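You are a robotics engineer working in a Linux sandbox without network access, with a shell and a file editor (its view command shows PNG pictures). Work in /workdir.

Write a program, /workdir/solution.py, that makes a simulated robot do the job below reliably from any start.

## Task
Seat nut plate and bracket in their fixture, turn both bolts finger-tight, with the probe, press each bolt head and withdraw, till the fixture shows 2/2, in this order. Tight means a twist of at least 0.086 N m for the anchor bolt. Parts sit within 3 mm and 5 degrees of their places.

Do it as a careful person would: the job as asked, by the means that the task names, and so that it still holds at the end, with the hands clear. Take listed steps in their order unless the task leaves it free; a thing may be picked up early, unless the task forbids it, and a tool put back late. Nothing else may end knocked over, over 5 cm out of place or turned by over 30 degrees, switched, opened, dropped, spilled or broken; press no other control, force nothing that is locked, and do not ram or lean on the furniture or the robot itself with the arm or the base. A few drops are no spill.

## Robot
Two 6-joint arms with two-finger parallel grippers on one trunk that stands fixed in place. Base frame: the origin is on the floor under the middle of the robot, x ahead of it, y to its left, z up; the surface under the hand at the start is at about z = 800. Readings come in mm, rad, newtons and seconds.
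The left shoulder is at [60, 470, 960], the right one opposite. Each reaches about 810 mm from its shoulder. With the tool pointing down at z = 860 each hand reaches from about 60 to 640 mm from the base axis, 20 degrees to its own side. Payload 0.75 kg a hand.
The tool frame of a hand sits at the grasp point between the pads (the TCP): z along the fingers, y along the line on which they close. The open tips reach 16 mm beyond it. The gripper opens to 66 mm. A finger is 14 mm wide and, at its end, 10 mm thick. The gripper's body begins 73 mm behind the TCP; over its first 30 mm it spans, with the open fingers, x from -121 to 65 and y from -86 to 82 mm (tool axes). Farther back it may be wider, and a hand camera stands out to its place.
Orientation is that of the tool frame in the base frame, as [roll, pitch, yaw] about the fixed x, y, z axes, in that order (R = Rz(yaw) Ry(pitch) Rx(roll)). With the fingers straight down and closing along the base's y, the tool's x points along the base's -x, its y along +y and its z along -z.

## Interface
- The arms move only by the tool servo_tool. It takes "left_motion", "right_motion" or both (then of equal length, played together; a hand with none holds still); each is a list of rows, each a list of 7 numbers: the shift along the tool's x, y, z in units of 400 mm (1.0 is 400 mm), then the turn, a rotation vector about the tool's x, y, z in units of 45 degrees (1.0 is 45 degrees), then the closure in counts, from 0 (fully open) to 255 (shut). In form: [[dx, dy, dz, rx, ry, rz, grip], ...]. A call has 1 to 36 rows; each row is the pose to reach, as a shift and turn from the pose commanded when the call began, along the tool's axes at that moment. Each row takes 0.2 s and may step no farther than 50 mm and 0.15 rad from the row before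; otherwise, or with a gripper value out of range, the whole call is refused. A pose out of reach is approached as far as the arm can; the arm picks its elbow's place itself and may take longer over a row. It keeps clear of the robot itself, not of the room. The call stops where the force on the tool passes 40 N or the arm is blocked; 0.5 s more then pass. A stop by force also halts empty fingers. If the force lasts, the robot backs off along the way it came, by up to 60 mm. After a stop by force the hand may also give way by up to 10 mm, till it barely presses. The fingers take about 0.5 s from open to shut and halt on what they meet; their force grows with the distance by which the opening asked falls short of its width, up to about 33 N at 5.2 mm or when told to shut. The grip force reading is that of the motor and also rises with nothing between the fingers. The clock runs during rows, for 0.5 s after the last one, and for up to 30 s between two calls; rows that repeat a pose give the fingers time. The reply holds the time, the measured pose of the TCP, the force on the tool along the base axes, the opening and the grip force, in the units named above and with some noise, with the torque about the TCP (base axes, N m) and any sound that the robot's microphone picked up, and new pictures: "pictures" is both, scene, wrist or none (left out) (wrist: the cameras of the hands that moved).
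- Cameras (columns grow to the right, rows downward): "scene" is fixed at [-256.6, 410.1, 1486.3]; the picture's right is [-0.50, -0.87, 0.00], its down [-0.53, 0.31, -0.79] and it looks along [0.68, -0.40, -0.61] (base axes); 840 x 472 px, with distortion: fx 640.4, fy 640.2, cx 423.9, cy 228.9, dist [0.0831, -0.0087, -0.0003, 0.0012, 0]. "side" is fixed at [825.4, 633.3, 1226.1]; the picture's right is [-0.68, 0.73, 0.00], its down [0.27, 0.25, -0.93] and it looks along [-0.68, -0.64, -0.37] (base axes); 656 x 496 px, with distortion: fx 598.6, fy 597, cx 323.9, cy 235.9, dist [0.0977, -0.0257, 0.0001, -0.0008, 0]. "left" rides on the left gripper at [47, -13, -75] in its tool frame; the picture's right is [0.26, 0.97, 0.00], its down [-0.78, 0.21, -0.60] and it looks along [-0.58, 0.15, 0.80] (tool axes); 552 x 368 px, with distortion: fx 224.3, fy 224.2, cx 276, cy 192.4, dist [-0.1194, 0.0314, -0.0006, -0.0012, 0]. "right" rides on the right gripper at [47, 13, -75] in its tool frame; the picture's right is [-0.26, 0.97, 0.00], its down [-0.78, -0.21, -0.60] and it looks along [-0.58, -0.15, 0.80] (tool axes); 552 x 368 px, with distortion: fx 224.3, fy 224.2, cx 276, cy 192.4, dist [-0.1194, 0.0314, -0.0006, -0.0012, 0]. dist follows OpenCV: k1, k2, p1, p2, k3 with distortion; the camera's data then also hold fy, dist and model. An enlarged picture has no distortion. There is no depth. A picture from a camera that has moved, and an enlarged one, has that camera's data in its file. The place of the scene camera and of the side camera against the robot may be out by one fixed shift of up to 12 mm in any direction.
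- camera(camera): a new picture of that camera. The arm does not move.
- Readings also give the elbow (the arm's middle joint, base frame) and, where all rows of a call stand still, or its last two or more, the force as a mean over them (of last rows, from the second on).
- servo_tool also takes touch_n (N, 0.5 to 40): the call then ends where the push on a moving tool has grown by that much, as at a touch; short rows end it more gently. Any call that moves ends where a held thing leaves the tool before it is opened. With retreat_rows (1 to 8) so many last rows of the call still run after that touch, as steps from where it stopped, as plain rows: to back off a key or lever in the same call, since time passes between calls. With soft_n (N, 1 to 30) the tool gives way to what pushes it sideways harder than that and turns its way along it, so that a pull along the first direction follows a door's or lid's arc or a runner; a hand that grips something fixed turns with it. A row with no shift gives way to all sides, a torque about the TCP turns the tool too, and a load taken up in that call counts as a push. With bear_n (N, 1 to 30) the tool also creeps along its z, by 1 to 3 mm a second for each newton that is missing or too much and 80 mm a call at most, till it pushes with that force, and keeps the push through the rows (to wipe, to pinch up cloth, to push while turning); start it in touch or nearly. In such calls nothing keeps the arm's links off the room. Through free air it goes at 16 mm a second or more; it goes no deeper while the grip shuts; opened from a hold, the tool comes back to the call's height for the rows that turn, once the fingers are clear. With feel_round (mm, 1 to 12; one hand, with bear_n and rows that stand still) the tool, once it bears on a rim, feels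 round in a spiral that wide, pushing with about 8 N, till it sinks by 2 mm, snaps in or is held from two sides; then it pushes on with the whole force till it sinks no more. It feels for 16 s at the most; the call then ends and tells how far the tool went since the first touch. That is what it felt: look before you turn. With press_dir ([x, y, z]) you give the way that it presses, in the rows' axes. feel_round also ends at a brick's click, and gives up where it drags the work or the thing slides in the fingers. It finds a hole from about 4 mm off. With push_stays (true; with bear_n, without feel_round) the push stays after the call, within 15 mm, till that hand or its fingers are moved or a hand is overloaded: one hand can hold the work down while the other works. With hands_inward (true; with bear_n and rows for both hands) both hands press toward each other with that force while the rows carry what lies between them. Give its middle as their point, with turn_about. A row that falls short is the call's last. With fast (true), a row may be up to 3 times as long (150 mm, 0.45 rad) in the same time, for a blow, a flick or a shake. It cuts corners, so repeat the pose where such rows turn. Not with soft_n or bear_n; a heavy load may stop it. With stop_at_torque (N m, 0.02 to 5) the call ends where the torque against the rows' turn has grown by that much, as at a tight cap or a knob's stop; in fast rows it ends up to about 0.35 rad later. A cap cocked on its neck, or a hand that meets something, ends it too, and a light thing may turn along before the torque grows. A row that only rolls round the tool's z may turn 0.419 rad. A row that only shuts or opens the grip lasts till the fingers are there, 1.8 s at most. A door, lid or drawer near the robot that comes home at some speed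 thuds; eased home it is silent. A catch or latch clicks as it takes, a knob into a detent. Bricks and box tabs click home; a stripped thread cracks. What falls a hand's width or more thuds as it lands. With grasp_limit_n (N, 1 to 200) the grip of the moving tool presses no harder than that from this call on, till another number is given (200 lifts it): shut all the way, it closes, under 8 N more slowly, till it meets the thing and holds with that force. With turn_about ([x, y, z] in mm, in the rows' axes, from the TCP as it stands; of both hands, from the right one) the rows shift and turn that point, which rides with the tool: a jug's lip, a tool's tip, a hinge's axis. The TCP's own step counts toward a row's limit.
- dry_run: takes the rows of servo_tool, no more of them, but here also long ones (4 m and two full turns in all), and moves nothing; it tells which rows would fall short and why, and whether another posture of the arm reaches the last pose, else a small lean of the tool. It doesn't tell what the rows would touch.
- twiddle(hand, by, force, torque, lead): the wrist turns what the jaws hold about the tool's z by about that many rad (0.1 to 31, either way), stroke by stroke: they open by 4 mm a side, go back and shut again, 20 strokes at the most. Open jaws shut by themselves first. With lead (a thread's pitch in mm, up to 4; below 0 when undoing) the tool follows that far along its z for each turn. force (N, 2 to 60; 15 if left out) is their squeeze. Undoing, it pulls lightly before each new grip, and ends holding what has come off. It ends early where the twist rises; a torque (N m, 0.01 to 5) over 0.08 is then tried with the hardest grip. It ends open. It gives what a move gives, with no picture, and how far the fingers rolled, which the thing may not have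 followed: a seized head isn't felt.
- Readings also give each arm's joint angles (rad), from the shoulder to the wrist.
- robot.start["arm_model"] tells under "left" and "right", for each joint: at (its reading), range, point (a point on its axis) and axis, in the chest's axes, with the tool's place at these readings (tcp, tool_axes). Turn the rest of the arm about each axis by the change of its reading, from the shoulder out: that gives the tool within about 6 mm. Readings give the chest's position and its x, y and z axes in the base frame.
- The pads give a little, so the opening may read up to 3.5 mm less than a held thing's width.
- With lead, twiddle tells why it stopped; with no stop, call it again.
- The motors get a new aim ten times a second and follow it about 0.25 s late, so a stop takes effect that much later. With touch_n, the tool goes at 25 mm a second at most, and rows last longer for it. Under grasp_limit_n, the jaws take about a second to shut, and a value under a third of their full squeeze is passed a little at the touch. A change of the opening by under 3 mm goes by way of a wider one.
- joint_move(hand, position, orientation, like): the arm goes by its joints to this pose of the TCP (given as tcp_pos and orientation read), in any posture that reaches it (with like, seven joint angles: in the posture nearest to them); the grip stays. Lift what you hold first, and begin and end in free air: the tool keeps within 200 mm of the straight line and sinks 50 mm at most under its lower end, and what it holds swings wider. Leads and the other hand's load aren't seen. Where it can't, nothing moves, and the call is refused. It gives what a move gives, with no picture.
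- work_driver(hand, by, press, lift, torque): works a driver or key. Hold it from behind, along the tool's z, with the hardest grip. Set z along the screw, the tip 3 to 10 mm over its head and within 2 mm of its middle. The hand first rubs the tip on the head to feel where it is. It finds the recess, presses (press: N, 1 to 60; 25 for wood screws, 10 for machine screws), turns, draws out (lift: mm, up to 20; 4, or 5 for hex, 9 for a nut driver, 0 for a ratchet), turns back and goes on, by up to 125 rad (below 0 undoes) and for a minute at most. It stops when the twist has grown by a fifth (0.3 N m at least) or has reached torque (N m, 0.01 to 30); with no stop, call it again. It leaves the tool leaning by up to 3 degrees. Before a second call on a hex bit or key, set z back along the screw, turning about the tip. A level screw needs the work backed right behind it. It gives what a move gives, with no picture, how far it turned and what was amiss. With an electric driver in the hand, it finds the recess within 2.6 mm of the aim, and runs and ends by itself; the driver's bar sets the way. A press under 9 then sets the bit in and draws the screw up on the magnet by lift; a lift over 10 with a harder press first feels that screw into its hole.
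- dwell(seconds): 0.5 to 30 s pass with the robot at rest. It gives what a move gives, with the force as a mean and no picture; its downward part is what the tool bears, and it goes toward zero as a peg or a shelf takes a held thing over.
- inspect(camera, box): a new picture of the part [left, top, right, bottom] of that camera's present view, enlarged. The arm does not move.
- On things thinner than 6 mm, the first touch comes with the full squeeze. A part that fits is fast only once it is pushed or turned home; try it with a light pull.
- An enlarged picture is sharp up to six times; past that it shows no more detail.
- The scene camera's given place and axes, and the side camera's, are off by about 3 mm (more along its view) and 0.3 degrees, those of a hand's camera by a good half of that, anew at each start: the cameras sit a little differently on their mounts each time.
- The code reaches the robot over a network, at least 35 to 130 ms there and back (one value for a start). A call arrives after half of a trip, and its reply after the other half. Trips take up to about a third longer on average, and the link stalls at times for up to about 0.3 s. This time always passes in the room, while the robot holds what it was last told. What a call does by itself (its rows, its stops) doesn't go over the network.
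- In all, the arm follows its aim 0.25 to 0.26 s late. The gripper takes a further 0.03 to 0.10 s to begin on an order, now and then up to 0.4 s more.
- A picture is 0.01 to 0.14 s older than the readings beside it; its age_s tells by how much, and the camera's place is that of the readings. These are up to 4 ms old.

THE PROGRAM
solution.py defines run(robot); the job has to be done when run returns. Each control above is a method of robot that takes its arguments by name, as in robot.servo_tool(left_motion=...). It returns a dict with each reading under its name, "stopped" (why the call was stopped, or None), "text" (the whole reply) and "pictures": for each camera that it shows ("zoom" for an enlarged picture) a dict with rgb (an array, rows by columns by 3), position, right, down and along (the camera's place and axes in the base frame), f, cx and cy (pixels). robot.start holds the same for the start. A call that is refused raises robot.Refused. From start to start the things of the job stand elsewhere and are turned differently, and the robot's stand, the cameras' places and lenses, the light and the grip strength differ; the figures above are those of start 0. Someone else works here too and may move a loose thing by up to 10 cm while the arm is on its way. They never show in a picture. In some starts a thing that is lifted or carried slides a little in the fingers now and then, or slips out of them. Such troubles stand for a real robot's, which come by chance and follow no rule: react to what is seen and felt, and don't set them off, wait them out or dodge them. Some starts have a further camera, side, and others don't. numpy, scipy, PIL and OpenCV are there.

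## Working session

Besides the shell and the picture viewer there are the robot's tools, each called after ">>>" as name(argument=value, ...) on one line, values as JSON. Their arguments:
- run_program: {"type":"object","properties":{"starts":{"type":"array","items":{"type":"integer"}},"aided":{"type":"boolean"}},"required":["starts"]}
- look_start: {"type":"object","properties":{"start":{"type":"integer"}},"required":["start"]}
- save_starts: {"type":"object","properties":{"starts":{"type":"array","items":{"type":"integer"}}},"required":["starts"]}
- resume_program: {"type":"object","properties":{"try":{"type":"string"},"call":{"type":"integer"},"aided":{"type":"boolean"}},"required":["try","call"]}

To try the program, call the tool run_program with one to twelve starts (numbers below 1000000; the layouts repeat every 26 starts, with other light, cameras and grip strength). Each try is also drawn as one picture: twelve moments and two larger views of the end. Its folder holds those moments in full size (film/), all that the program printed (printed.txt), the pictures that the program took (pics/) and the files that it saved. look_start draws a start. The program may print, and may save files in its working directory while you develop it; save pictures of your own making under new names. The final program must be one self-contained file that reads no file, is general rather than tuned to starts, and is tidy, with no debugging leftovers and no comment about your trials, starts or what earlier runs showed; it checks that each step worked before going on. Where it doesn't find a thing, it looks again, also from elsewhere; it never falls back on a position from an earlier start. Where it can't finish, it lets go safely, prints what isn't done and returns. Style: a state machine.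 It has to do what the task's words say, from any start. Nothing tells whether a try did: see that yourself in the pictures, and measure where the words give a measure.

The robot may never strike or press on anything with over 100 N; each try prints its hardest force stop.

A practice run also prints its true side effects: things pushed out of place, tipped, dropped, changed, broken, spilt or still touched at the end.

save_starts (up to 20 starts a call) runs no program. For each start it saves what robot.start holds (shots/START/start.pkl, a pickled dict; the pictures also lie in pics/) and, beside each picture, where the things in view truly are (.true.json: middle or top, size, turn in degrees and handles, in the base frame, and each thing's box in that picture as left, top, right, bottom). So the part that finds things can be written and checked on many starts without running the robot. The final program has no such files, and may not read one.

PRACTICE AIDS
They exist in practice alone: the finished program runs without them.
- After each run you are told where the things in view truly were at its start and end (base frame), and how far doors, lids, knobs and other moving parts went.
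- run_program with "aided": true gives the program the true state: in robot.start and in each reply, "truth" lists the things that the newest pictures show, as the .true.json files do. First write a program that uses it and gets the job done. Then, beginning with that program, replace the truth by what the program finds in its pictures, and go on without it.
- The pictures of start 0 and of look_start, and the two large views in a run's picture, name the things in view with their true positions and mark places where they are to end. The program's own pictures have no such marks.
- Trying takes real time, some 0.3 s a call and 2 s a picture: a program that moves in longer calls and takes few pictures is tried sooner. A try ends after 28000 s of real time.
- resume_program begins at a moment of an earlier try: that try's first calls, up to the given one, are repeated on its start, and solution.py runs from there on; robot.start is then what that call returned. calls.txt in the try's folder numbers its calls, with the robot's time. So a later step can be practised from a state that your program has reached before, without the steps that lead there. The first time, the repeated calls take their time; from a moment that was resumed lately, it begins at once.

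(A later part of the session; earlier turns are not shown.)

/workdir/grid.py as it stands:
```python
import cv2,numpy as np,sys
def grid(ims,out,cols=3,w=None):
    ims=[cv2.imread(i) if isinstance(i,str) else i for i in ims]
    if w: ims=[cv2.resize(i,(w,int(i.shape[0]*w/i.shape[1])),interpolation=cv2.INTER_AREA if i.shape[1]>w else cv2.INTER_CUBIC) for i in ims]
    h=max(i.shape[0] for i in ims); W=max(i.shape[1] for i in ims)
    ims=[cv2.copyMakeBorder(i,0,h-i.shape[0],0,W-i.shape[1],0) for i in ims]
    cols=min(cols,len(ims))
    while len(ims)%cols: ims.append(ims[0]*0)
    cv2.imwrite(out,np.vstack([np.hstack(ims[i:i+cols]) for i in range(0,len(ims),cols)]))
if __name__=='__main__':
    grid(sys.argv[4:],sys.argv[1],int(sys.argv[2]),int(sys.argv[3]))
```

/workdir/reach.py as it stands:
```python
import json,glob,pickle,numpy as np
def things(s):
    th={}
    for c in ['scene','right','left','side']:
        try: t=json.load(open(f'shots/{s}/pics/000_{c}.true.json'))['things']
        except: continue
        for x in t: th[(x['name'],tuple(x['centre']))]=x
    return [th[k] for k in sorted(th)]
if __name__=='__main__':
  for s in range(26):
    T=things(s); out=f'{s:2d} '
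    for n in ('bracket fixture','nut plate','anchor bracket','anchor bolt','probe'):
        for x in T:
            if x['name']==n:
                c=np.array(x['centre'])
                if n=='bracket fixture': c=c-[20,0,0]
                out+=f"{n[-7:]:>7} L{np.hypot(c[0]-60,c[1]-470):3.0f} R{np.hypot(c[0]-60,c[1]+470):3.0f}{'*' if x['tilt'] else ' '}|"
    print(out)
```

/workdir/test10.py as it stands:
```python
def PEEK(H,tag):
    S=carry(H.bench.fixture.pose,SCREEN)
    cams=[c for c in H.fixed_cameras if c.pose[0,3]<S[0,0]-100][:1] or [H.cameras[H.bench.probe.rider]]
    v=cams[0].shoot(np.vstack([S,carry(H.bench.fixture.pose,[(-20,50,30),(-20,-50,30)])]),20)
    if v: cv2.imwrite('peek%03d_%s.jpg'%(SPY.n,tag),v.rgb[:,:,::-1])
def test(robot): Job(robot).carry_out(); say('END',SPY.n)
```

```bash
cd /workdir; awk '/STATE start_bolt 152/,/STATE start_bolt 262/' runs/034_start18/log.txt | grep -E "STAND|STOOD|fit bolt|SETB|TRUTHNEW|settle" | cut -c1-170 | head -60; grep -h -E "STOOD" runs/034_start{0,10}/log.txt | head -8 | cut -c1-170
```

```text
    155 fit bolt sup 0.74 seen 1.00 [ 0.76 -0.04  0.11  0.06 -0.52  0.01] sd [2.44 2.45 1.13 0.39 0.39 2.18]
    157 fit bolt sup 0.70 seen 1.00 [ 0.12  0.    0.36 -0.19 -0.42 -0.11] sd [0.41 0.69 0.86 0.35 0.35 0.95]
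    158 settle 1 [ 0.39  0.9  -8.43  0.32 -0.35  0.12] -> [-0.18  0.54 -0.66 -0.15 -0.62  0.15] z 856.6 F [-1.   1.   3.6]
    162 settle 3 [-0.52  0.86 -1.95  0.   -0.35  0.21] -> [-0.27 -0.62  0.35 -0.23 -0.38 -0.1 ] z 835.6 F [-10.1   9.9   1.1]
    163 fit bolt sup 0.67 seen 1.00 [ 0.22  0.41  0.73 -0.19  0.02  0.18] sd [0.38 0.6  0.74 0.33 0.33 0.68]
    169 settle 6 [ 1.29 -0.5   0.44 -0.3  -0.55 -0.05] -> [ 0.7  -0.37  0.63 -0.62 -0.55  0.01] z 835.3 F [-14.7  13.2   0. ]
    171 TRUTHNEW anchor bolt [434.0, 141.0, 830.0] -126.0 2
    172 fit bolt sup 0.65 seen 0.68 [-0.09  1.73  1.    4.36 -1.49  4.67] sd [0.9  1.96 2.02 4.97 3.22 3.17]
    173 TRUTHNEW anchor bolt [341.0, 71.0, 869.0] -78.0 5
    174 TRUTHNEW anchor bolt [342.0, 71.0, 862.0] -78.0 5
    176 fit bolt sup 0.66 seen 0.68 [ 0.6  -0.19  0.29 -0.46 -2.63 -0.39] sd [0.94 1.03 1.41 2.46 2.14 1.33]
    177 TRUTHNEW anchor bolt [340.0, 71.0, 848.0] -78.0 3
    179 fit bolt sup 0.65 seen 0.68 [ 0.82 -0.18 -0.52  0.06 -1.43 -0.46] sd [0.91 1.02 1.4  2.44 2.14 1.3 ]
    180 TRUTHNEW anchor bolt [340.0, 70.0, 842.0] -78.0 3
    182 fit bolt sup 0.61 seen 0.68 [-0.45  0.01  0.06 -0.87  2.67  0.09] sd [0.9  1.02 1.41 2.43 2.14 1.29]
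    188 settle 6 [ 0.73  0.04 -1.01  0.68 -2.5  -0.14] -> [ 0.33  0.82 -0.02 -0.41 -1.35 -0.19] z 864.6 F [-5.2  8.2 -0.6]
   STAND (0, 0) 2.999999999999999 [ 0.96 -1.24  6.04 -0.15 -0.12 -0.85] [ 10.9 -15.8  -0.4]
    190 fit bolt sup 0.67 seen 0.69 [ 0.09 -0.04 -0.29  0.99 -1.22 -0.3 ] sd [0.91 1.02 1.4  2.44 2.13 1.23]
   STOOD [ 0.33 -1.43  5.62  0.75 -1.22 -1.13] 5.619235128248988 1.4024951660372258 ([341.0, 68.0, 841.0], -78.0, 3)
    193 fit bolt sup 0.69 seen 0.68 [ 0.1   0.03  0.1  -0.01 -0.63 -0.23] sd [0.91 1.02 1.4  2.44 2.12 1.26]
    199 settle 6 [ 0.24  1.95 -2.31 -0.67  1.95 -0.03] -> [-0.31 -0.35 -1.32  0.35  0.96 -0.61] z 866.1 F [ 10.9 -12.7  -3.4]
   STAND (0, 0) 2.999999999999999 [-0.91  0.52  1.6   0.05  0.23 -1.3 ] [-11.2  14.6  -1.1]
    201 TRUTHNEW anchor bolt [341.0, 70.0, 836.0] -78.0 1
   STAND (0, 0) 0.8 [ 1.08 -0.67  0.85 -0.12 -0.08 -1.56] [-1.6  1.3  7.1]
   STAND (0, 0) -0.7 [ 0.73 -0.65  0.64 -0.12 -0.21 -1.64] [ 3.4 -3.3  9.2]
    203 fit bolt sup 0.68 seen 0.62 [-2.25  2.76  0.95  6.17  5.27 -1.42] sd [0.9  1.03 1.4  2.45 2.12 1.29]
   STOOD [-2.14  1.82  1.39  5.88  5.16 -3.03] 1.2796450963196548 7.591056360956904 ([340.0, 70.0, 836.0], -78.0, 1)
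    206 fit bolt sup 0.67 seen 0.70 [-0.41  0.19  0.69 -0.47  0.25 -0.33] sd [0.91 1.05 1.4  2.49 2.16 1.23]
    212 settle 6 [ 4.   -1.99 -2.48 -5.34 -5.15  0.47] -> [ 0.44  0.21 -1.12 -0.2  -0.55  1.19] z 864.9 F [ 11.6 -14.4  -1.2]
   STAND (np.float64(1.3), np.float64(0.0)) 2.999999999999999 [ 2.35 -1.92  7.09 -0.63 -0.39 -3.15] [ 6.4 -7.6 10.4]
    214 fit bolt sup 0.61 seen 0.69 [ 0.66 -0.63  0.41 -2.12 -2.99 -0.07] sd [0.92 1.05 1.36 2.44 2.09 1.23]
   STOOD [ 2.23 -2.48  7.41 -2.74 -3.35 -3.22] 7.366278380065296 4.581156204125723 ([343.0, 68.0, 842.0], -78.0, 4)
    217 fit bolt sup 0.65 seen 0.69 [ 0.96 -1.37 -0.03 -3.2  -2.16 -1.13] sd [0.92 1.05 1.36 2.45 2.09 1.3 ]
    223 settle 6 [-4.57  4.37 -1.9   6.04  5.54  0.13] -> [ 0.02 -0.19  1.01  1.5   1.97 -0.46] z 862.5 F [-9.1 13.4 -0.1]
   STAND (np.float64(-1.0517220926874316), np.float64(0.7641208279802153)) 2.999999999999999 [-1.23  1.05  2.42  0.09  0.29 -4.12] [-10.6  14.6  -1. ]
   STAND (np.float64(-1.0517220926874316), np.float64(0.7641208279802153)) 0.8 [-1.19  1.12  2.31  0.14  0.18 -4.59] [ 0.  -0.5  9.2]
   STAND (np.float64(-1.0517220926874316), np.float64(0.7641208279802153)) -0.7 [-1.15  1.09  2.35  0.12  0.14 -4.6 ] [ 2.  -0.4 11.3]
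    227 fit bolt sup 0.74 seen 0.59 [-1.7   2.05  0.62  5.31  5.23 -0.15] sd [0.9  1.03 1.4  2.45 2.12 1.27]
   STOOD [-3.33  2.95  2.87  5.14  5.57 -4.75] 2.7628302357175016 7.299540724748257 ([340.0, 71.0, 836.0], -79.0, 1)
    230 fit bolt sup 0.67 seen 0.68 [-0.26  0.62  0.71  0.72 -0.11  0.27] sd [0.91 1.04 1.4  2.47 2.15 1.21]
    236 settle 6 [ 4.03 -4.25 -4.34 -5.84 -5.26  0.45] -> [ 0.16  0.54 -2.38 -0.85 -1.22  1.17] z 865.1 F [ 12.  -16.   -2.1]
    237 TRUTHNEW anchor bolt [344.0, 65.0, 842.0] -79.0 8
   STAND (np.float64(0.4017220926874314), np.float64(-1.2363734711836998)) 2.999999999999999 [ 1.79 -3.22  8.53 -0.54 -0.6  -3.75] [ 10.2 -13.    0.6]
    238 fit bolt sup 0.59 seen 0.63 [ 1.52 -2.06 -0.89 -3.23 -3.    0.73] sd [0.93 1.05 1.36 2.43 2.11 1.23]
   STOOD [ 2.1  -5.04  7.98 -3.73 -3.62 -3.04] 7.920854418047384 5.442039050485949 ([344.0, 65.0, 842.0], -79.0, 8)
    241 fit bolt sup 0.62 seen 0.60 [ 0.72 -0.28  0.84 -1.22 -3.2   0.33] sd [0.93 1.05 1.36 2.43 2.11 1.3 ]
    247 settle 6 [-2.41  6.36 -2.9   5.13  6.72 -0.44] -> [-0.57  0.45 -1.84  0.82  2.21 -1.67] z 864.5 F [-9.8 10.7  0.8]
   STAND (np.float64(0.4017220926874321), np.float64(1.2363734711836996)) 2.999999999999999 [-0.06  0.86  3.35  0.1   0.2  -3.17] [-9.1 11.6  5.3]
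   STAND (np.float64(0.4017220926874321), np.float64(1.2363734711836996)) 0.8 [ 0.03  0.86  3.35  0.1   0.19 -3.28] [-1.6  1.5 12.8]
    250 fit bolt sup 0.74 seen 0.60 [-2.13  2.68  0.19  5.75  6.69 -0.76] sd [0.9  1.03 1.4  2.43 2.12 1.33]
   STOOD [-2.95  3.3   3.45  5.59  7.06 -4.01] 3.297330909619177 8.769877577617217 ([341.0, 70.0, 837.0], -79.0, 3)
    253 fit bolt sup 0.64 seen 0.70 [ 0.26 -0.09  0.03 -0.52 -0.68 -0.  ] sd [0.91 1.05 1.39 2.47 2.15 1.22]
    259 settle 6 [ 1.55 -4.92 -2.14 -5.38 -6.1   0.38] -> [ 0.45 -1.29  1.12 -1.22 -2.42  1.42] z 861.7 F [ 11.6 -11.7  -4.2]
   STAND (np.float64(-1.051722092687432), np.float64(-0.7641208279802146)) 2.999999999999999 [-1.1  -0.02  4.89 -0.09  0.11 -3.72] [ 7.2 -9.8 -3.2]
    261 fit bolt sup 0.60 seen 0.57 [ 0.23  0.15 -0.51  1.39 -1.09 -0.27] sd [0.92 1.06 1.36 2.44 2.1  1.23]
   STOOD [-1.69  0.22  4.39  1.23 -0.88 -3.96] 4.382863030233921 1.4027211282447145 ([340.0, 69.0, 839.0], -80.0, 3)
SETBACK the second bolt does not go into its hole
   STOOD [-0.3   0.08 -0.09  1.51  0.31 -5.52] -0.09251654647971463 1.4468612465012378 ([339.0, 170.0, 838.0], -118.0, 1)
   STOOD [ 0.27  0.08 -0.23  0.29 -0.31  0.96] -0.2306543627632891 0.3424234979928214 ([341.0, 269.0, 837.0], 61.0, 5)
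```

```bash
cd /workdir; awk '/STATE seat_plate 65/,/STATE start_bolt 235/' runs/034_start13/log.txt | grep -E "SETB|TRUTHNEW|SITS|STATE|TEXT|LOCATED|LEG" | cut -c1-330; grep -B7 -E "SETBACK the left arm (stopped|is held)" runs/034_start13/log.txt | cut -c1-200
```

```text
STATE seat_plate 65
SITS nut plate 322.69731523118264 [-29.58 313.84 -12.58  -0.32   0.13 162.59]
LEG nut plate left cost 3.1  w 23.8 at [-0. -2. 20.] lean 8/8 0.2s
    81 TRUTHNEW nut plate [413.0, 305.0, 823.0] 72.0 1
    83 TRUTHNEW nut plate [440.0, -1.0, 856.0] 90.0 2
    84 TRUTHNEW nut plate [440.0, -8.0, 843.0] 90.0 1
    87 TRUTHNEW nut plate [438.0, -9.0, 832.0] 90.0 1
    87 servo_tool TEXT ['stopped in row 4 (left hand): the force on the tool passed its limit at 40 N (the readings are from after the stop); the commanded pose is now the measured one']
SETBACK the left arm stopped in row 4 (left hand): the force on the tool passed its limit at 40 N (the readings are from after the stop); the commanded pose is now the measured one
STATE seat_plate 87
    88 TRUTHNEW nut plate [436.0, -7.0, 826.0] 90.0 1
    91 TRUTHNEW nut plate [440.0, -13.0, 864.0] 90.0 2
    109 TRUTHNEW nut plate [439.0, -10.0, 819.0] 90.0 1
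STATE seat_plate 114
LOCATED nut plate [439.   -8.  818.2] tilt 1.5 TRUE ([439.0, -10.0, 819.0], 90.0, 0) 6 calls 22s
SITS nut plate 1.429668872421562 [   0.06    0.65   -0.73   -2.27   -0.2  -179.82]
STATE seat_bracket 120
SITS bracket 255.06141990135208 [ 67.9  240.96 -26.35   0.13   0.25  -4.03]
LEG bracket left cost 10.9  w 3 at [30.  5. 43.] lean 24/24 23.2s
    136 TRUTHNEW anchor bracket [516.0, 233.0, 832.0] -95.0 0
    138 TRUTHNEW anchor bracket [482.0, 302.0, 842.0] -39.0 9
    139 TRUTHNEW anchor bracket [463.0, 365.0, 840.0] -2.0 3
    141 TRUTHNEW anchor bracket [463.0, 364.0, 833.0] -1.0 2
    143 TRUTHNEW anchor bracket [461.0, 364.0, 824.0] -1.0 2
    148 TRUTHNEW anchor bracket [464.0, 369.0, 822.0] 0.0 0
SETBACK the left arm is held up
STATE seat_bracket 154
LOCATED bracket [458.5 369.6 818.9] tilt 0.1 TRUE ([464.0, 368.0, 819.0], -1.0, 0) 4 calls 21s
SITS bracket 495.7001972194217 [ 12.88 378.07 -25.95  -0.02   0.19  89.19]
LEG bracket left cost 10.5  w 3 at [30.  5. 43.] lean 24/24 25.6s
    163 TRUTHNEW anchor bracket [441.0, 311.0, 819.0] -6.0 0
    165 TRUTHNEW anchor bracket [433.0, 292.0, 819.0] -7.0 0
SETBACK the bracket is not where it was
STATE seat_bracket 165
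LOCATED bracket [428.9 293.8 818.9] tilt 0.1 TRUE ([433.0, 292.0, 819.0], -7.0, 0) 10 calls 55s
SITS bracket 408.1432185879623 [-16.77 302.31 -25.92   0.11   0.14  83.09]
LEG bracket left cost 10.6  w 3 at [29.  5. 43.] lean 24/24 29.4s
    198 TRUTHNEW anchor bracket [431.0, 295.0, 831.0] -7.0 1
    200 TRUTHNEW anchor bracket [437.0, 100.0, 934.0] -53.0 7
    201 TRUTHNEW anchor bracket [447.0, -12.0, 878.0] -91.0 1
    204 TRUTHNEW anchor bracket [446.0, -11.0, 861.0] -91.0 1
    214 TRUTHNEW anchor bracket [450.0, -10.0, 846.0] -90.0 11
STATE seat_bracket 215
LOCATED bracket [450.6  -7.9 845.8] tilt 11.6 TRUE ([450.0, -10.0, 846.0], -90.0, 11) 6 calls 29s
SITS bracket 10.303397079784911 [ 1.3   0.37  1.48 -1.34 11.61 -0.06]
STATE seat_bracket 226
LOCATED bracket [447.8  -7.5 845.9] tilt 1.9 TRUE ([447.0, -9.0, 845.0], -90.0, 1) 6 calls 34s
SITS bracket 2.357632618749474 [ 0.26  0.04  1.15 -0.05  2.03  0.18]
STATE start_bolt 232
SETBACK there is no way to grip the first bolt
STATE start_bolt 232
SETBACK there is no way to grip the first bolt
STATE start_bolt 235
    84 TRUTHNEW nut plate [440.0, -8.0, 843.0] 90.0 1
      84 play 26 go [  29.9 -314.3   24.9] left [-0.5  0.4  2.8 -0.  -0.2 -0.2] dq [ -510   685 -1348    99   534  -933] e [-1 -9  7  2  0  4] F [ 5 -6  4]
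    85 fit fix sup 0.75 seen 0.32 [-0.05 -1.28  2.37  0.03 -0.37  0.35] sd [1.92 1.84 1.45 0.4  0.38 0.5 ]
    86 fit plate sup 0.81 seen 0.73 [-0.02  0.25  0.61  1.21 -0.97  0.47] sd [0.32 1.35 1.37 3.02 1.13 1.05]
    87 TRUTHNEW nut plate [438.0, -9.0, 832.0] 90.0 1
    87 servo_tool TEXT ['stopped in row 4 (left hand): the force on the tool passed its limit at 40 N (the readings are from after the stop); the commanded pose is now the measured one']
      87 play 3 go [ 0.5 -1.4 -7.3] left [ 1.4 -0.8  3.5 -0.6 -0.4  0.2] dq [  7  -7  41 -24 -47  22] e [  2 -10  10  -2 -12   0] F [ 0  1 -1]
SETBACK the left arm stopped in row 4 (left hand): the force on the tool passed its limit at 40 N (the readings are from after the stop); the commanded pose is now the measured one
--
    148 settle 5 [ 1.86  5.87 -1.95  1.01 -0.06  1.06] -> [-0.41 -0.27 -0.19 -0.12  0.42 -0.08] z 845.5 F [-0.2  0.7  2.7]
      149 play 5 go [-0.1 -0.2 -4.5] left [-1.2  1.6 -2.   0.1  0.5  0.5] dq [  2  13  -1 -10  -6  11] e [ 2  4  0  3  6 -8] F [-8  2  5]
      150 play 4 go [-1.2  1.6 -2.7] left [-1.4  1.6 -2.4  0.2  0.5  0.4] dq [  2   6   0   5   4 -10] e [  1   5   1   9   5 -12] F [-8  1  2]
    151 fit bracket sup 0.74 seen 0.43 [-0.27  0.02 -0.01  0.16  0.5  -0.06] sd [1.43 0.29 1.29 1.05 3.02 1.04]
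    152 gap asked 9.2 got 9.2
      153 play 9 go [-18.8   0.8  40.9] left [-3.8 -3.  -4.1 -0.   0.9 -0.4] dq [ -10 -152   28  -47  123   43] e [-8  5  5 -9  5  6] F [14 -2 -5]
      154 play 5 go [ 23.8 -20.4 148.8] left [ -3.7 -20.8   0.7  -4.2   0.8  -4.9] dq [   1  152 -812 -179 1096  149] e [-15  -1  -3 -75   0  73] F [-17   3  -7]
SETBACK the left arm is held up
```

```bash
cd /workdir; python grid.py /tmp/g.jpg 3 600 runs/034_start18/f{163,193,203,227}_bolt.jpg runs/034_start1/f{193,201}_bolt.jpg
```

```text
(no output)
```

View /tmp/g.jpg

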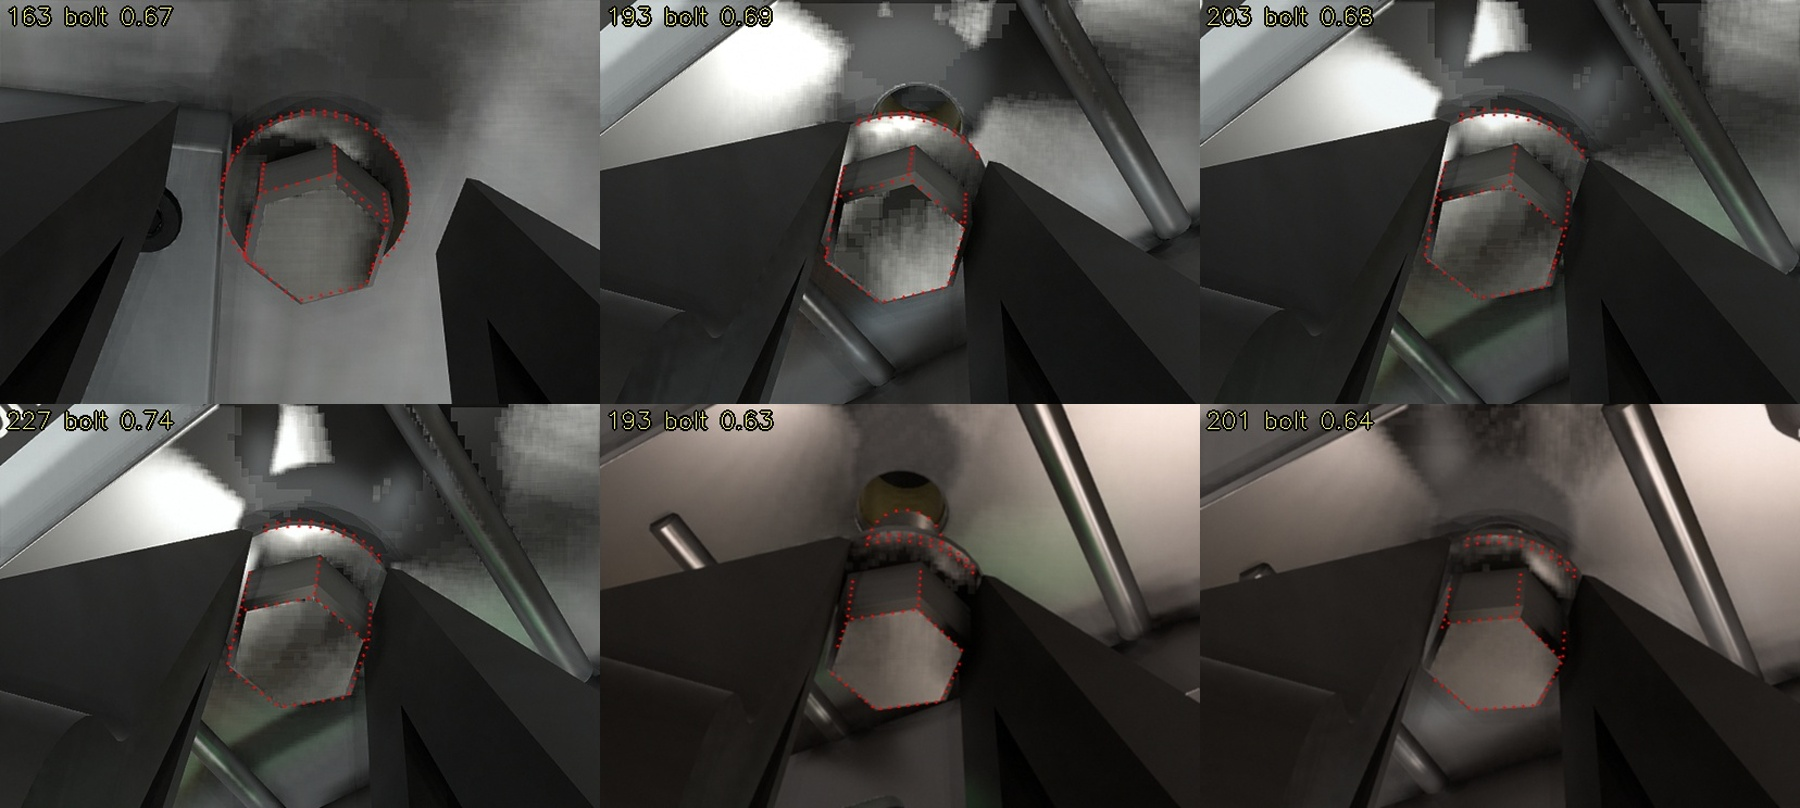

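```bash
cd /workdir; cat plantest.py; grep -E "LOCATED" runs/034_start13/log.txt | tail -3; grep -E "LOCATED|LEG" runs/034_start17/log.txt | head -14; grep -B3 "missed the probe" runs/034_start0/log.txt | cut -c1-200
```

```text
import pickle,time,sys
from tools import src
from reach import things
exec(src(*'abcdefghij'))
np.set_printoptions(linewidth=200,suppress=True,precision=0)
class R: pass
def world(s):
    r=R(); r.start=pickle.load(open(f'shots/{s}/start.pkl','rb')); be=Belief(); b=Bench(be); arms=[Arm(r,k,be) for k in('left','right')]
    bolts=iter(b.bolts)
    for x in things(s):
        t={'bracket fixture':b.fixture,'nut plate':b.plate,'anchor bracket':b.bracket,'probe':b.probe,'bolt block':b.block}.get(x['name']) or (next(bolts,None) if x['name']=='anchor bolt' else None)
        if t:
            tilt=x.get('tilt',0)*DEG if t.shape in STANCES else 0
            if t is b.probe: tilt=0
            b.set_down(t,resting(t.shape,*x['centre'][:2],(x['yaw']+90)*DEG,tilt if tilt>.5 else 0),1,1)
    b.set_down(b.holder,b.fixture.pose@shift(57.5,-190,0),1,.3)
    return b,Planner(b,arms)
if __name__=='__main__':
  for s in map(int,sys.argv[1:]):
    b,P=world(s); F=b.fixture.pose; out=[]; t0=time.time()
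    for t,rel in ((b.plate,shift(NEST_X,0,DECK)),(b.bracket,shift(BRACKET_X,0,REST)),(b.bolts[0],shift(NEST_X,30,REST-2)),(b.bolts[1],shift(NEST_X,-30,REST-2)),(b.probe,shift(NEST_X,0,38))):
        if not t.found: out.append(t.name+' unseen'); continue
        o={'nut plate':'N','bracket':'B','probe':'P'}.get(t.name,'b')+':'
        goals,extra=turned_copies(t.shape,F@rel),0.0
        if t is b.bracket: H=np.arange(7,13.1,1.5); goals=np.array([shift(0,0,h)@F@rel for h in H]); extra=((H-7)/4)**2
        for k in range(5):
            try: leg=P.next_leg(t,goals,extra)
            except Setback: o+=' NONE'; break
            ln=lambda T:np.degrees(np.arccos(np.clip(-T[2,2],-1,1)))
            o+=' %s%s%.0f(%d/%d w%d)'%('' if leg.thing is t else '['+leg.thing.name[:5]+']',leg.arm.side[0],leg.cost,round(ln(leg.thing.pose@leg.grasp.hold)),round(ln(leg.goal@leg.grasp.hold)),leg.grasp.width)
            if leg.interim: o+='>%d@%d,%d'%(round(tilt_of(leg.goal)/DEG),*(leg.goal[:2,3]-F[:2,3]))
            leg.thing.local=leg.goal
            if not leg.interim: break
        if t is b.bracket: o+='h%.0f g%.0f'%(t.local[2,3]-800-REST,carry(leg.grasp.hold,(0,0,12.2))[2] if leg.arm else 0); t.local=F@rel
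        b.loose.remove(t)
        if t.shape is BOLT:
            c,a,att,r=P.turning(t); o+=' T%.0f'%c+('' if a is None else '%s %.0f %.1f'%(a.side[0],ln(att),r[1]-r[0]))
        out.append(o)
    print(s,'%.0fs'%(time.time()-t0),' | '.join(out),flush=True)
LOCATED bracket [428.9 293.8 818.9] tilt 0.1 TRUE ([433.0, 292.0, 819.0], -7.0, 0) 10 calls 55s
LOCATED bracket [450.6  -7.9 845.8] tilt 11.6 TRUE ([450.0, -10.0, 846.0], -90.0, 11) 6 calls 29s
LOCATED bracket [447.8  -7.5 845.9] tilt 1.9 TRUE ([447.0, -9.0, 845.0], -90.0, 1) 6 calls 34s
LOCATED probe [ 513.3 -156.3  875. ] tilt 44.8 TRUE ([517.0, -156.0, 876.0], 92.0, 44) 10 calls 99s
LOCATED holder [ 509.3 -251.5  829.2] tilt 0.1 TRUE None 4 calls 46s
LOCATED block [ 398.8 -251.9  810.9] tilt 0.1 TRUE ([405.0, -250.0, 811.0], -90.0, 0) 4 calls 25s
LOCATED bracket [533.9 213.8 818.9] tilt 0.1 TRUE ([537.0, 215.0, 819.0], -80.0, 0) 5 calls 106s
LOCATED nut plate [410.7 238.3 806.8] tilt 0.2 TRUE ([412.0, 238.0, 807.0], 52.0, 0) 4 calls 40s
LOCATED first bolt [419.4  50.3 812.8] tilt 0.3 TRUE ([422.0, 52.0, 813.0], 50.0, 0) 4 calls 85s
LOCATED second bolt [ 439.5 -199.2  812.8] tilt 0.2 TRUE ([446.0, -197.0, 813.0], 21.0, 0) 5 calls 84s
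LEG nut plate left cost 8.8  w 23.8 at [ -0. -17.  22.] lean 24/24 1.6s
LOCATED nut plate [434.  -60.3 817.9] tilt 1.1 TRUE ([440.0, -60.0, 819.0], 90.0, 0) 7 calls 24s
LEG probe right cost 11.3 interim w 32 at [ -7.  -1. 117.] lean 0/45 84.2s
LOCATED probe [ 565.  -319.   889.9] tilt 0.2 TRUE ([569.0, -320.0, 890.0], -4.0, 0) 4 calls 16s
    147 settle 0 [-0.03 -0.36  0.51 -0.26 -0.39  0.12] -> [-0.03 -0.36  0.51 -0.26 -0.39  0.12] z 919.7 F [ 3.2 -3.4  5.8]
    148 gap asked 0.0 got 33.8
    149 gap asked 48.0 got 47.7
SETBACK the fingers missed the probe
```

```bash
cd /workdir && ls && wc -l src/* prog.py test10.py
```

```text
an1.py
an2.py
dev.py
dimfit.py
dimview.py
grid.py
hy.py
hy2.py
log.txt
m1.py
m10.py
m2.py
m3.py
m4.py
m5.py
m6.py
m7.py
m8.py
m9.py
mk.py
mkstate.py
mont.py
pics
plantest.py
prog.py
pt2.py
pt3.py
reach.py
runs
scantest.py
shots
solution.py
src
start0
state.py
summ.py
t1.py
t2.py
t3.py
t4.py
t5.py
test1.py
test10.py
test2.py
test3.py
test4.py
test5.py
test6.py
test7.py
test8.py
test9.py
tools.py
v
    86 src/a_geometry.py
   113 src/b_shapes.py
    97 src/c_models.py
   222 src/d_view.py
    49 src/e_linkage.py
    75 src/f_belief.py
   190 src/g_arm.py
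    59 src/h_eyes.py
   147 src/i_bench.py
   300 src/j_planner.py
   261 src/k_scout.py
   203 src/l_hands.py
   256 src/m_job.py
    91 prog.py
     6 test10.py
  2155 total
```

```bash
cd /workdir && cat src/a_geometry.py src/b_shapes.py src/c_models.py
```

```text
import collections
import itertools

import cv2
import numpy as np
from scipy.spatial import ConvexHull
from scipy.spatial.transform import Rotation

DEG = np.pi / 180
X, Y, Z = np.eye(3)


# ---------------------------------------------------------------- geometry (mm, rad, 4 x 4 poses)

def shift(*xyz):
    pose = np.eye(4)
    pose[:3, 3] = np.ravel(xyz)
    return pose


def turn(vector):
    pose = np.eye(4)
    pose[:3, :3] = cv2.Rodrigues(np.asarray(vector, float))[0]
    return pose


def frame(origin, x, y, z):
    pose = shift(origin)
    pose[:3, :3] = np.column_stack([x, y, z])
    return pose


def inverse(pose):
    back = np.eye(4)
    back[:3, :3] = pose[:3, :3].T
    back[:3, 3] = -pose[:3, :3].T @ pose[:3, 3]
    return back


def carry(pose, points):
    return np.asarray(points, float) @ pose[:3, :3].T + pose[:3, 3]


def unit(v):
    return v / np.maximum(np.linalg.norm(v, axis=-1, keepdims=True), 1e-9)


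def length(v):
    return float(np.linalg.norm(v))


def rotation_vector(pose):
    return Rotation.from_matrix(pose[:3, :3]).as_rotvec()


def nudged(pose, twist):
    """The pose, shifted by twist[:3] and turned about its own origin by twist[3:], both in the outer axes."""
    moved = turn(twist[3:]) @ pose
    moved[:3, 3] = pose[:3, 3] + twist[:3]
    return moved


def twist_between(start, end):
    return np.r_[end[:3, 3] - start[:3, 3], rotation_vector(end @ inverse(start))]


def cross_matrix(v):
    return np.array([[0, -v[2], v[1]], [v[2], 0, -v[0]], [-v[1], v[0], 0]])


def lever(arm):
    """Maps a twist about one point to the same motion about a point that lies `arm` from it."""
    matrix = np.eye(6)
    matrix[:3, 3:] = -cross_matrix(arm)
    return matrix


def spread(mm, degrees, axes=np.eye(4)):
    """The covariance of a twist, from its standard deviations along and about the axes of a pose."""
    sigma = np.r_[np.broadcast_to(mm, 3), np.broadcast_to(degrees, 3) * DEG]
    scaled = np.kron(np.eye(2), axes[:3, :3]) * sigma
    return scaled @ scaled.T


def wrapped(angle, period=2 * np.pi):
    return (angle + period / 2) % period - period / 2


# ---------------------------------------------------------------- shapes made of convex solids

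class Solid:
    """A convex solid. A dark one is darker than what surrounds it; a flat mark has no sides."""

    def __init__(self, corners, dark=False, mark=False, creases=True):
        self.corners = np.asarray(corners, float)
        self.low, self.high = self.corners.min(axis=0), self.corners.max(axis=0)
        self.dark, self.mark, self.creases = dark, mark, creases
        self.hull = ConvexHull(self.corners)
        self.planes = np.unique(self.hull.equations.round(5), axis=0)

    def distance(self, points):
        """A lower bound of each point's distance from the solid; below 0 inside it."""
        return (points @ self.planes[:, :3].T + self.planes[:, 3]).max(axis=1)

    def hides(self, eye, points, margin=-0.15):
        at_eye = self.planes[:, :3] @ eye + self.planes[:, 3] - margin
        at_point = points @ self.planes[:, :3].T + self.planes[:, 3] - margin
        with np.errstate(divide='ignore', invalid='ignore'):
            share = at_eye / (at_eye - at_point)
        enters = np.where((at_eye > 0) & (at_point <= 0), share, 0).max(axis=1)
        leaves = np.where((at_eye <= 0) & (at_point > 0), share, 1).min(axis=1)
        return (enters < leaves) & ~((at_eye > 0) & (at_point > 0)).any(axis=1)

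    def edge_samples(self, step):
        """Rows of point, tangent, the two faces' normals, length, is a crease, is dark."""
        rows, normals = [], self.hull.equations[:, :3]
        for face, others in enumerate(self.hull.neighbors):
            for other in others[others > face]:
                bend = normals[face] @ normals[other]
                a, b = self.corners[np.intersect1d(self.hull.simplices[face], self.hull.simplices[other])]
                if bend > 0.9998 or length(b - a) < 0.3:
                    continue
                count = max(1, round(length(b - a) / step))
                for share in (np.arange(count) + 0.5) / count:
                    rows.append(np.r_[a + share * (b - a), unit(b - a), normals[face], normals[other],
                                      length(b - a) / count, self.creases and bend < 0.8, self.dark])
        return np.array(rows)


def box(x, y, z, **kind):
    return Solid(list(itertools.product(sorted(x), sorted(y), sorted(z))), **kind)


def prism(outline, z, **kind):
    return Solid([(x, y, level) for x, y in outline for level in z], **kind)


def lathe(profile, at=(0, 0), sides=28, **kind):
    """A solid of revolution from (radius, height) pairs."""
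    angles = np.arange(sides) * 2 * np.pi / sides
    return Solid([(at[0] + r * np.cos(a), at[1] + r * np.sin(a), z) for r, z in profile for a in angles], **kind)


def disc(radius, z, at=(0, 0), **kind):
    return lathe([(radius, z - 0.05), (radius, z + 0.05)], at, sides=16, mark=True, **kind)


def rounded(half_x, half_y, radius):
    arc = np.linspace(0, np.pi / 2, 4)
    return [(sx * (half_x - radius + radius * np.cos(a)), sy * (half_y - radius + radius * np.sin(a)))
            for sx in (-1, 1) for sy in (-1, 1) for a in arc]


class Shape:
    """A rigid thing, with samples along its edges. It looks the same after each `period` about its z; 0: at any turn.

    A coloured one has a tint: weights for red, green and blue that tell it from grey.
    """

    def __init__(self, solids, step, period=2 * np.pi, tint=None):
        self.solids = [solid for solid in solids if not solid.mark]
        self.corners = np.vstack([solid.corners for solid in self.solids])
        self.low, self.high = self.corners.min(axis=0), self.corners.max(axis=0)
        self.middle, self.radius = (self.low + self.high) / 2, length(self.high - self.low) / 2
        self.period, self.tint, self.grain = period, tint, float(np.clip(self.radius / 35, 0.6, 2))
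        kept = []
        for solid in solids:
            rows = solid.edge_samples(step)
            point, first, second = rows[:, :3], rows[:, 6:9], rows[:, 9:12]
            others = [other for other in self.solids if other is not solid]
            if solid.mark:
                rows = rows[~self.covers(others, point + 0.3 * (first + second))]
            elif others:
                a, b, both = (self.covers(others, point + 0.2 * v) for v in (first - second, second - first, first + second))
                rows = rows[~((a | b) & ~both | a & b)]
            kept.append(rows)
        self.edges = np.vstack(kept)
        self.cloud = self.edges[np.unique(np.round(self.edges[:, :3] / 7), axis=0, return_index=True)[1], :3]

    @staticmethod
    def covers(solids, points):
        return np.any([solid.distance(points) < 0 for solid in solids], axis=0)

    def hides(self, eye, points, margin=-0.15):
        return np.any([solid.hides(eye, points, margin) for solid in self.solids], axis=0)

    def distance(self, points):
        return np.min([solid.distance(points) for solid in self.solids], axis=0)

    def visible_edges(self, eye):
        """Points, tangents, outward directions, lengths and darkness of the edges that face the eye."""
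        edges = self.edges
        sight = eye - edges[:, :3]
        first, second = (edges[:, 6:9] * sight).sum(axis=1) > 0, (edges[:, 9:12] * sight).sum(axis=1) > 0
        outline = first != second
        keep = outline | first & second & (edges[:, 13] > 0)
        keep[keep] = ~self.hides(eye, edges[keep, :3])
        edges = edges[keep]
        return edges[:, :3], edges[:, 3:6], edges[:, 6:9] + edges[:, 9:12], edges[:, 12], edges[:, 14] * outline[keep]


# ---------------------------------------------------------------- the things of the job, each standing on z = 0

TABLE = 800.0
DECK, REST = 12.0, 26.0                         # heights of the fixture's plate and of the bracket's rests
NEST_X, HOLE_Y = -17.8, 30.0                    # the two bolt holes, on the fixture
PINS, PIN_HEIGHT = ((-25.9, 70.0), (-7.9, -70.0)), 16.8
BRACKET_X, SHEET = -10.8, 2.2                   # the seated bracket's origin, and its thickness
SHANK, BOLT_TOP, PITCH = 16.0, 26.0, 1.5
BOLT_STARTED, BOLT_HOME = 24.0, 14.0            # height of a bolt's tip as it stands in its nut, and when it is tight
PROBE_CAP, SOCKET = 168.0, 5.5                  # the middle of the probe's cap, and how far its end goes over a head
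HOLDER_FLOOR, HOLDER_RIM = 7.8, 58.3
SCREEN = ((38.8, 50.0, 82.4), (38.8, -50.0, 82.4), (38.8, -50.0, 60.5), (38.8, 50.0, 60.5))


def fixture_shape(loaded=False):
    solids = [box((-67.3, 67.3), (-105, 105), (0, DECK)), box((38.8, 66), (-59.3, 59.3), (DECK, 87)),
              box((-61.4, -50.5), (-55, 55), (DECK - 0.05, DECK + 0.05), dark=True, mark=True),
              box((38.75, 38.85), (-50, 50), (60.5, 82.4), dark=True, mark=True)]
    black = dict(dark=True, creases=False)
    for side, pin in zip((1, -1), PINS):
        solids += [lathe([(4, REST), (4, REST + 11), (1.8, REST + PIN_HEIGHT)], pin, 16)]
        solids += [lathe([(5, DECK), (5, DECK + 1)], (x, side * 95.2), 16, **black) for x in (-57.6, 57.6)]
        if not loaded:
            solids += [lathe([(10.8, DECK), (10.8, REST - 0.4)], pin, dark=True),
                       box((NEST_X - 16.7, NEST_X + 16.7), (side * 50.9, side * 55.7), (DECK, 18.8), **black)]
            solids += [box((NEST_X + k * 12.9, NEST_X + k * 16.7), (side * 34.4, side * 50.9), (DECK, 18.8), **black)
                       for k in (1, -1)]
    return Shape(solids, 3)


def bracket_shape():
    half = [(-31, 73), (-19, 85), (28, 85), (31, 82)]
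    solids = [prism(half + [(x, -y) for x, y in half], (0, SHEET))]
    solids += [Solid([(x, side * y, z) for x in (28, 31) for side in (1, -1) for y, z in outline])
               for outline in (((80, SHEET), (80, 13.6), (40, 19.7)), ((40, 19.69), (24, 37.8)))]
    solids += [disc(6.3, SHEET, (NEST_X - BRACKET_X, y)) for y in (-HOLE_Y, HOLE_Y)]
    solids += [disc(4.8, SHEET, (x - BRACKET_X, y)) for x, y in PINS]
    solids += [box((-21, 28), (y - 1.9, y + 1.9), (SHEET - 0.05, SHEET + 0.05), mark=True) for y in (-52.2, 0, 52.2)]
    solids += [Solid([(x + e, y, 24.4 + z) for e in (-0.05, 0.05) for y, z in rounded(13, 5.4, 4.5)], mark=True)
               for x in (28, 31)]
    return Shape(solids, 3)


def finger_shape(gap, whole=False):
    """Both fingers, in the tool's frame: their tapering ends, or the whole of them."""
    levels = [((8.7, -1.3), (0, 1.7), 15.5), ((18.8, -19.4), (5, 24.4), -36)]
    levels += [((28, -28), (5, 25.7), -50), ((28, -28), (5, 25.7), -70)] if whole else []
    return Shape([Solid([(x, side * (gap / 2 + y), z) for xs, ys, z in levels for x in xs for y in ys],
                        dark=True, creases=False) for side in (1, -1)], 30 if whole else 1.5)


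FIXTURE, LOADED_FIXTURE, BRACKET = fixture_shape(), fixture_shape(loaded=True), bracket_shape()
PLATE = Shape([prism(rounded(11.9, 50, 2.5), (0, 14))] + [disc(6.1, 14, (0, y)) for y in (-HOLE_Y, HOLE_Y)],
              2.5, np.pi, tint=(0.5, 0.5, -1))
BOLT = Shape([lathe([(4.2, 0), (4.9, 0.8), (4.9, SHANK)], sides=20),
              lathe([(11, SHANK), (11, SHANK + 1.2), (7.5, SHANK + 2.3)]),
              lathe([(8.08, SHANK + 1.8), (8.08, BOLT_TOP - 0.5)], sides=6)], 1.2, np.pi / 3)
PROBE = Shape([lathe([(13, 0), (13, 26), (9, 30)], dark=True), lathe([(9, 30), (9, 42)], dark=True),
               lathe([(9.3, 42), (9.3, 57)]), lathe([(9, 57), (9, 68)], dark=True),
               lathe([(10.5, 68), (17, 79), (17, 85)]), lathe([(16, 85), (16, 153)], dark=True),
               lathe([(17, 153), (17, 176), (14, 180)])], 3, 0)
HOLDER = Shape([box((-35, 35), (-35, 35), (0, HOLDER_FLOOR), dark=True), lathe([(21.1, HOLDER_FLOOR), (21.1, HOLDER_RIM)]),
                disc(17.3, HOLDER_RIM), box((-33.3, -23.1), (-20, 20), (7.75, 7.85), mark=True)], 3)
BLOCK = Shape([prism(rounded(16, 40, 3), (0, 21.8))] + [disc(5.8, 21.8, (0, y), dark=True) for y in (-22, 22)],
              2.5, np.pi, tint=(-1, 0, 1))

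# the tilts at which the round things can rest
BOLT_ON_TIP, BOLT_HEAD_UP, BOLT_HEAD_DOWN, BOLT_ON_HEAD = np.array([0, 68, 112, 180]) * DEG
STANCES = {BOLT: (BOLT_ON_TIP, BOLT_HEAD_UP, BOLT_HEAD_DOWN, BOLT_ON_HEAD), PROBE: (0, 88.5 * DEG)}


def unspun(shape, pose, like):
    """A round thing's pose, turned about its own z to come nearest to another pose."""
    axes = pose[:3, :3].T @ like[:3, :3]
    return pose @ turn(Z * np.arctan2(axes[1, 0] - axes[0, 1], axes[0, 0] + axes[1, 1])) if shape in STANCES else pose


def resting(shape, x, y, heading=0.0, tilt=0.0, level=TABLE):
    """A thing's pose on the bench, its middle at x, y and its z tilted toward the heading."""
    pose = turn(Z * heading) @ turn(Y * tilt)
    middle = carry(pose, shape.middle)
    return shift(x - middle[0], y - middle[1], level - carry(pose, shape.corners)[:, 2].min()) @ pose


def tilt_of(pose):
    return float(np.arccos(np.clip(pose[2, 2], -1, 1)))


def nearest_stance(pose):
    return min(STANCES[BOLT], key=lambda tilt: abs(tilt - tilt_of(pose)))


def heading_of(pose):
    """Where a tilted thing's z points, or an upright one's x."""
    return float(np.arctan2(*pose[1::-1, 2 if 20 * DEG < tilt_of(pose) < 160 * DEG else 0]))
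```

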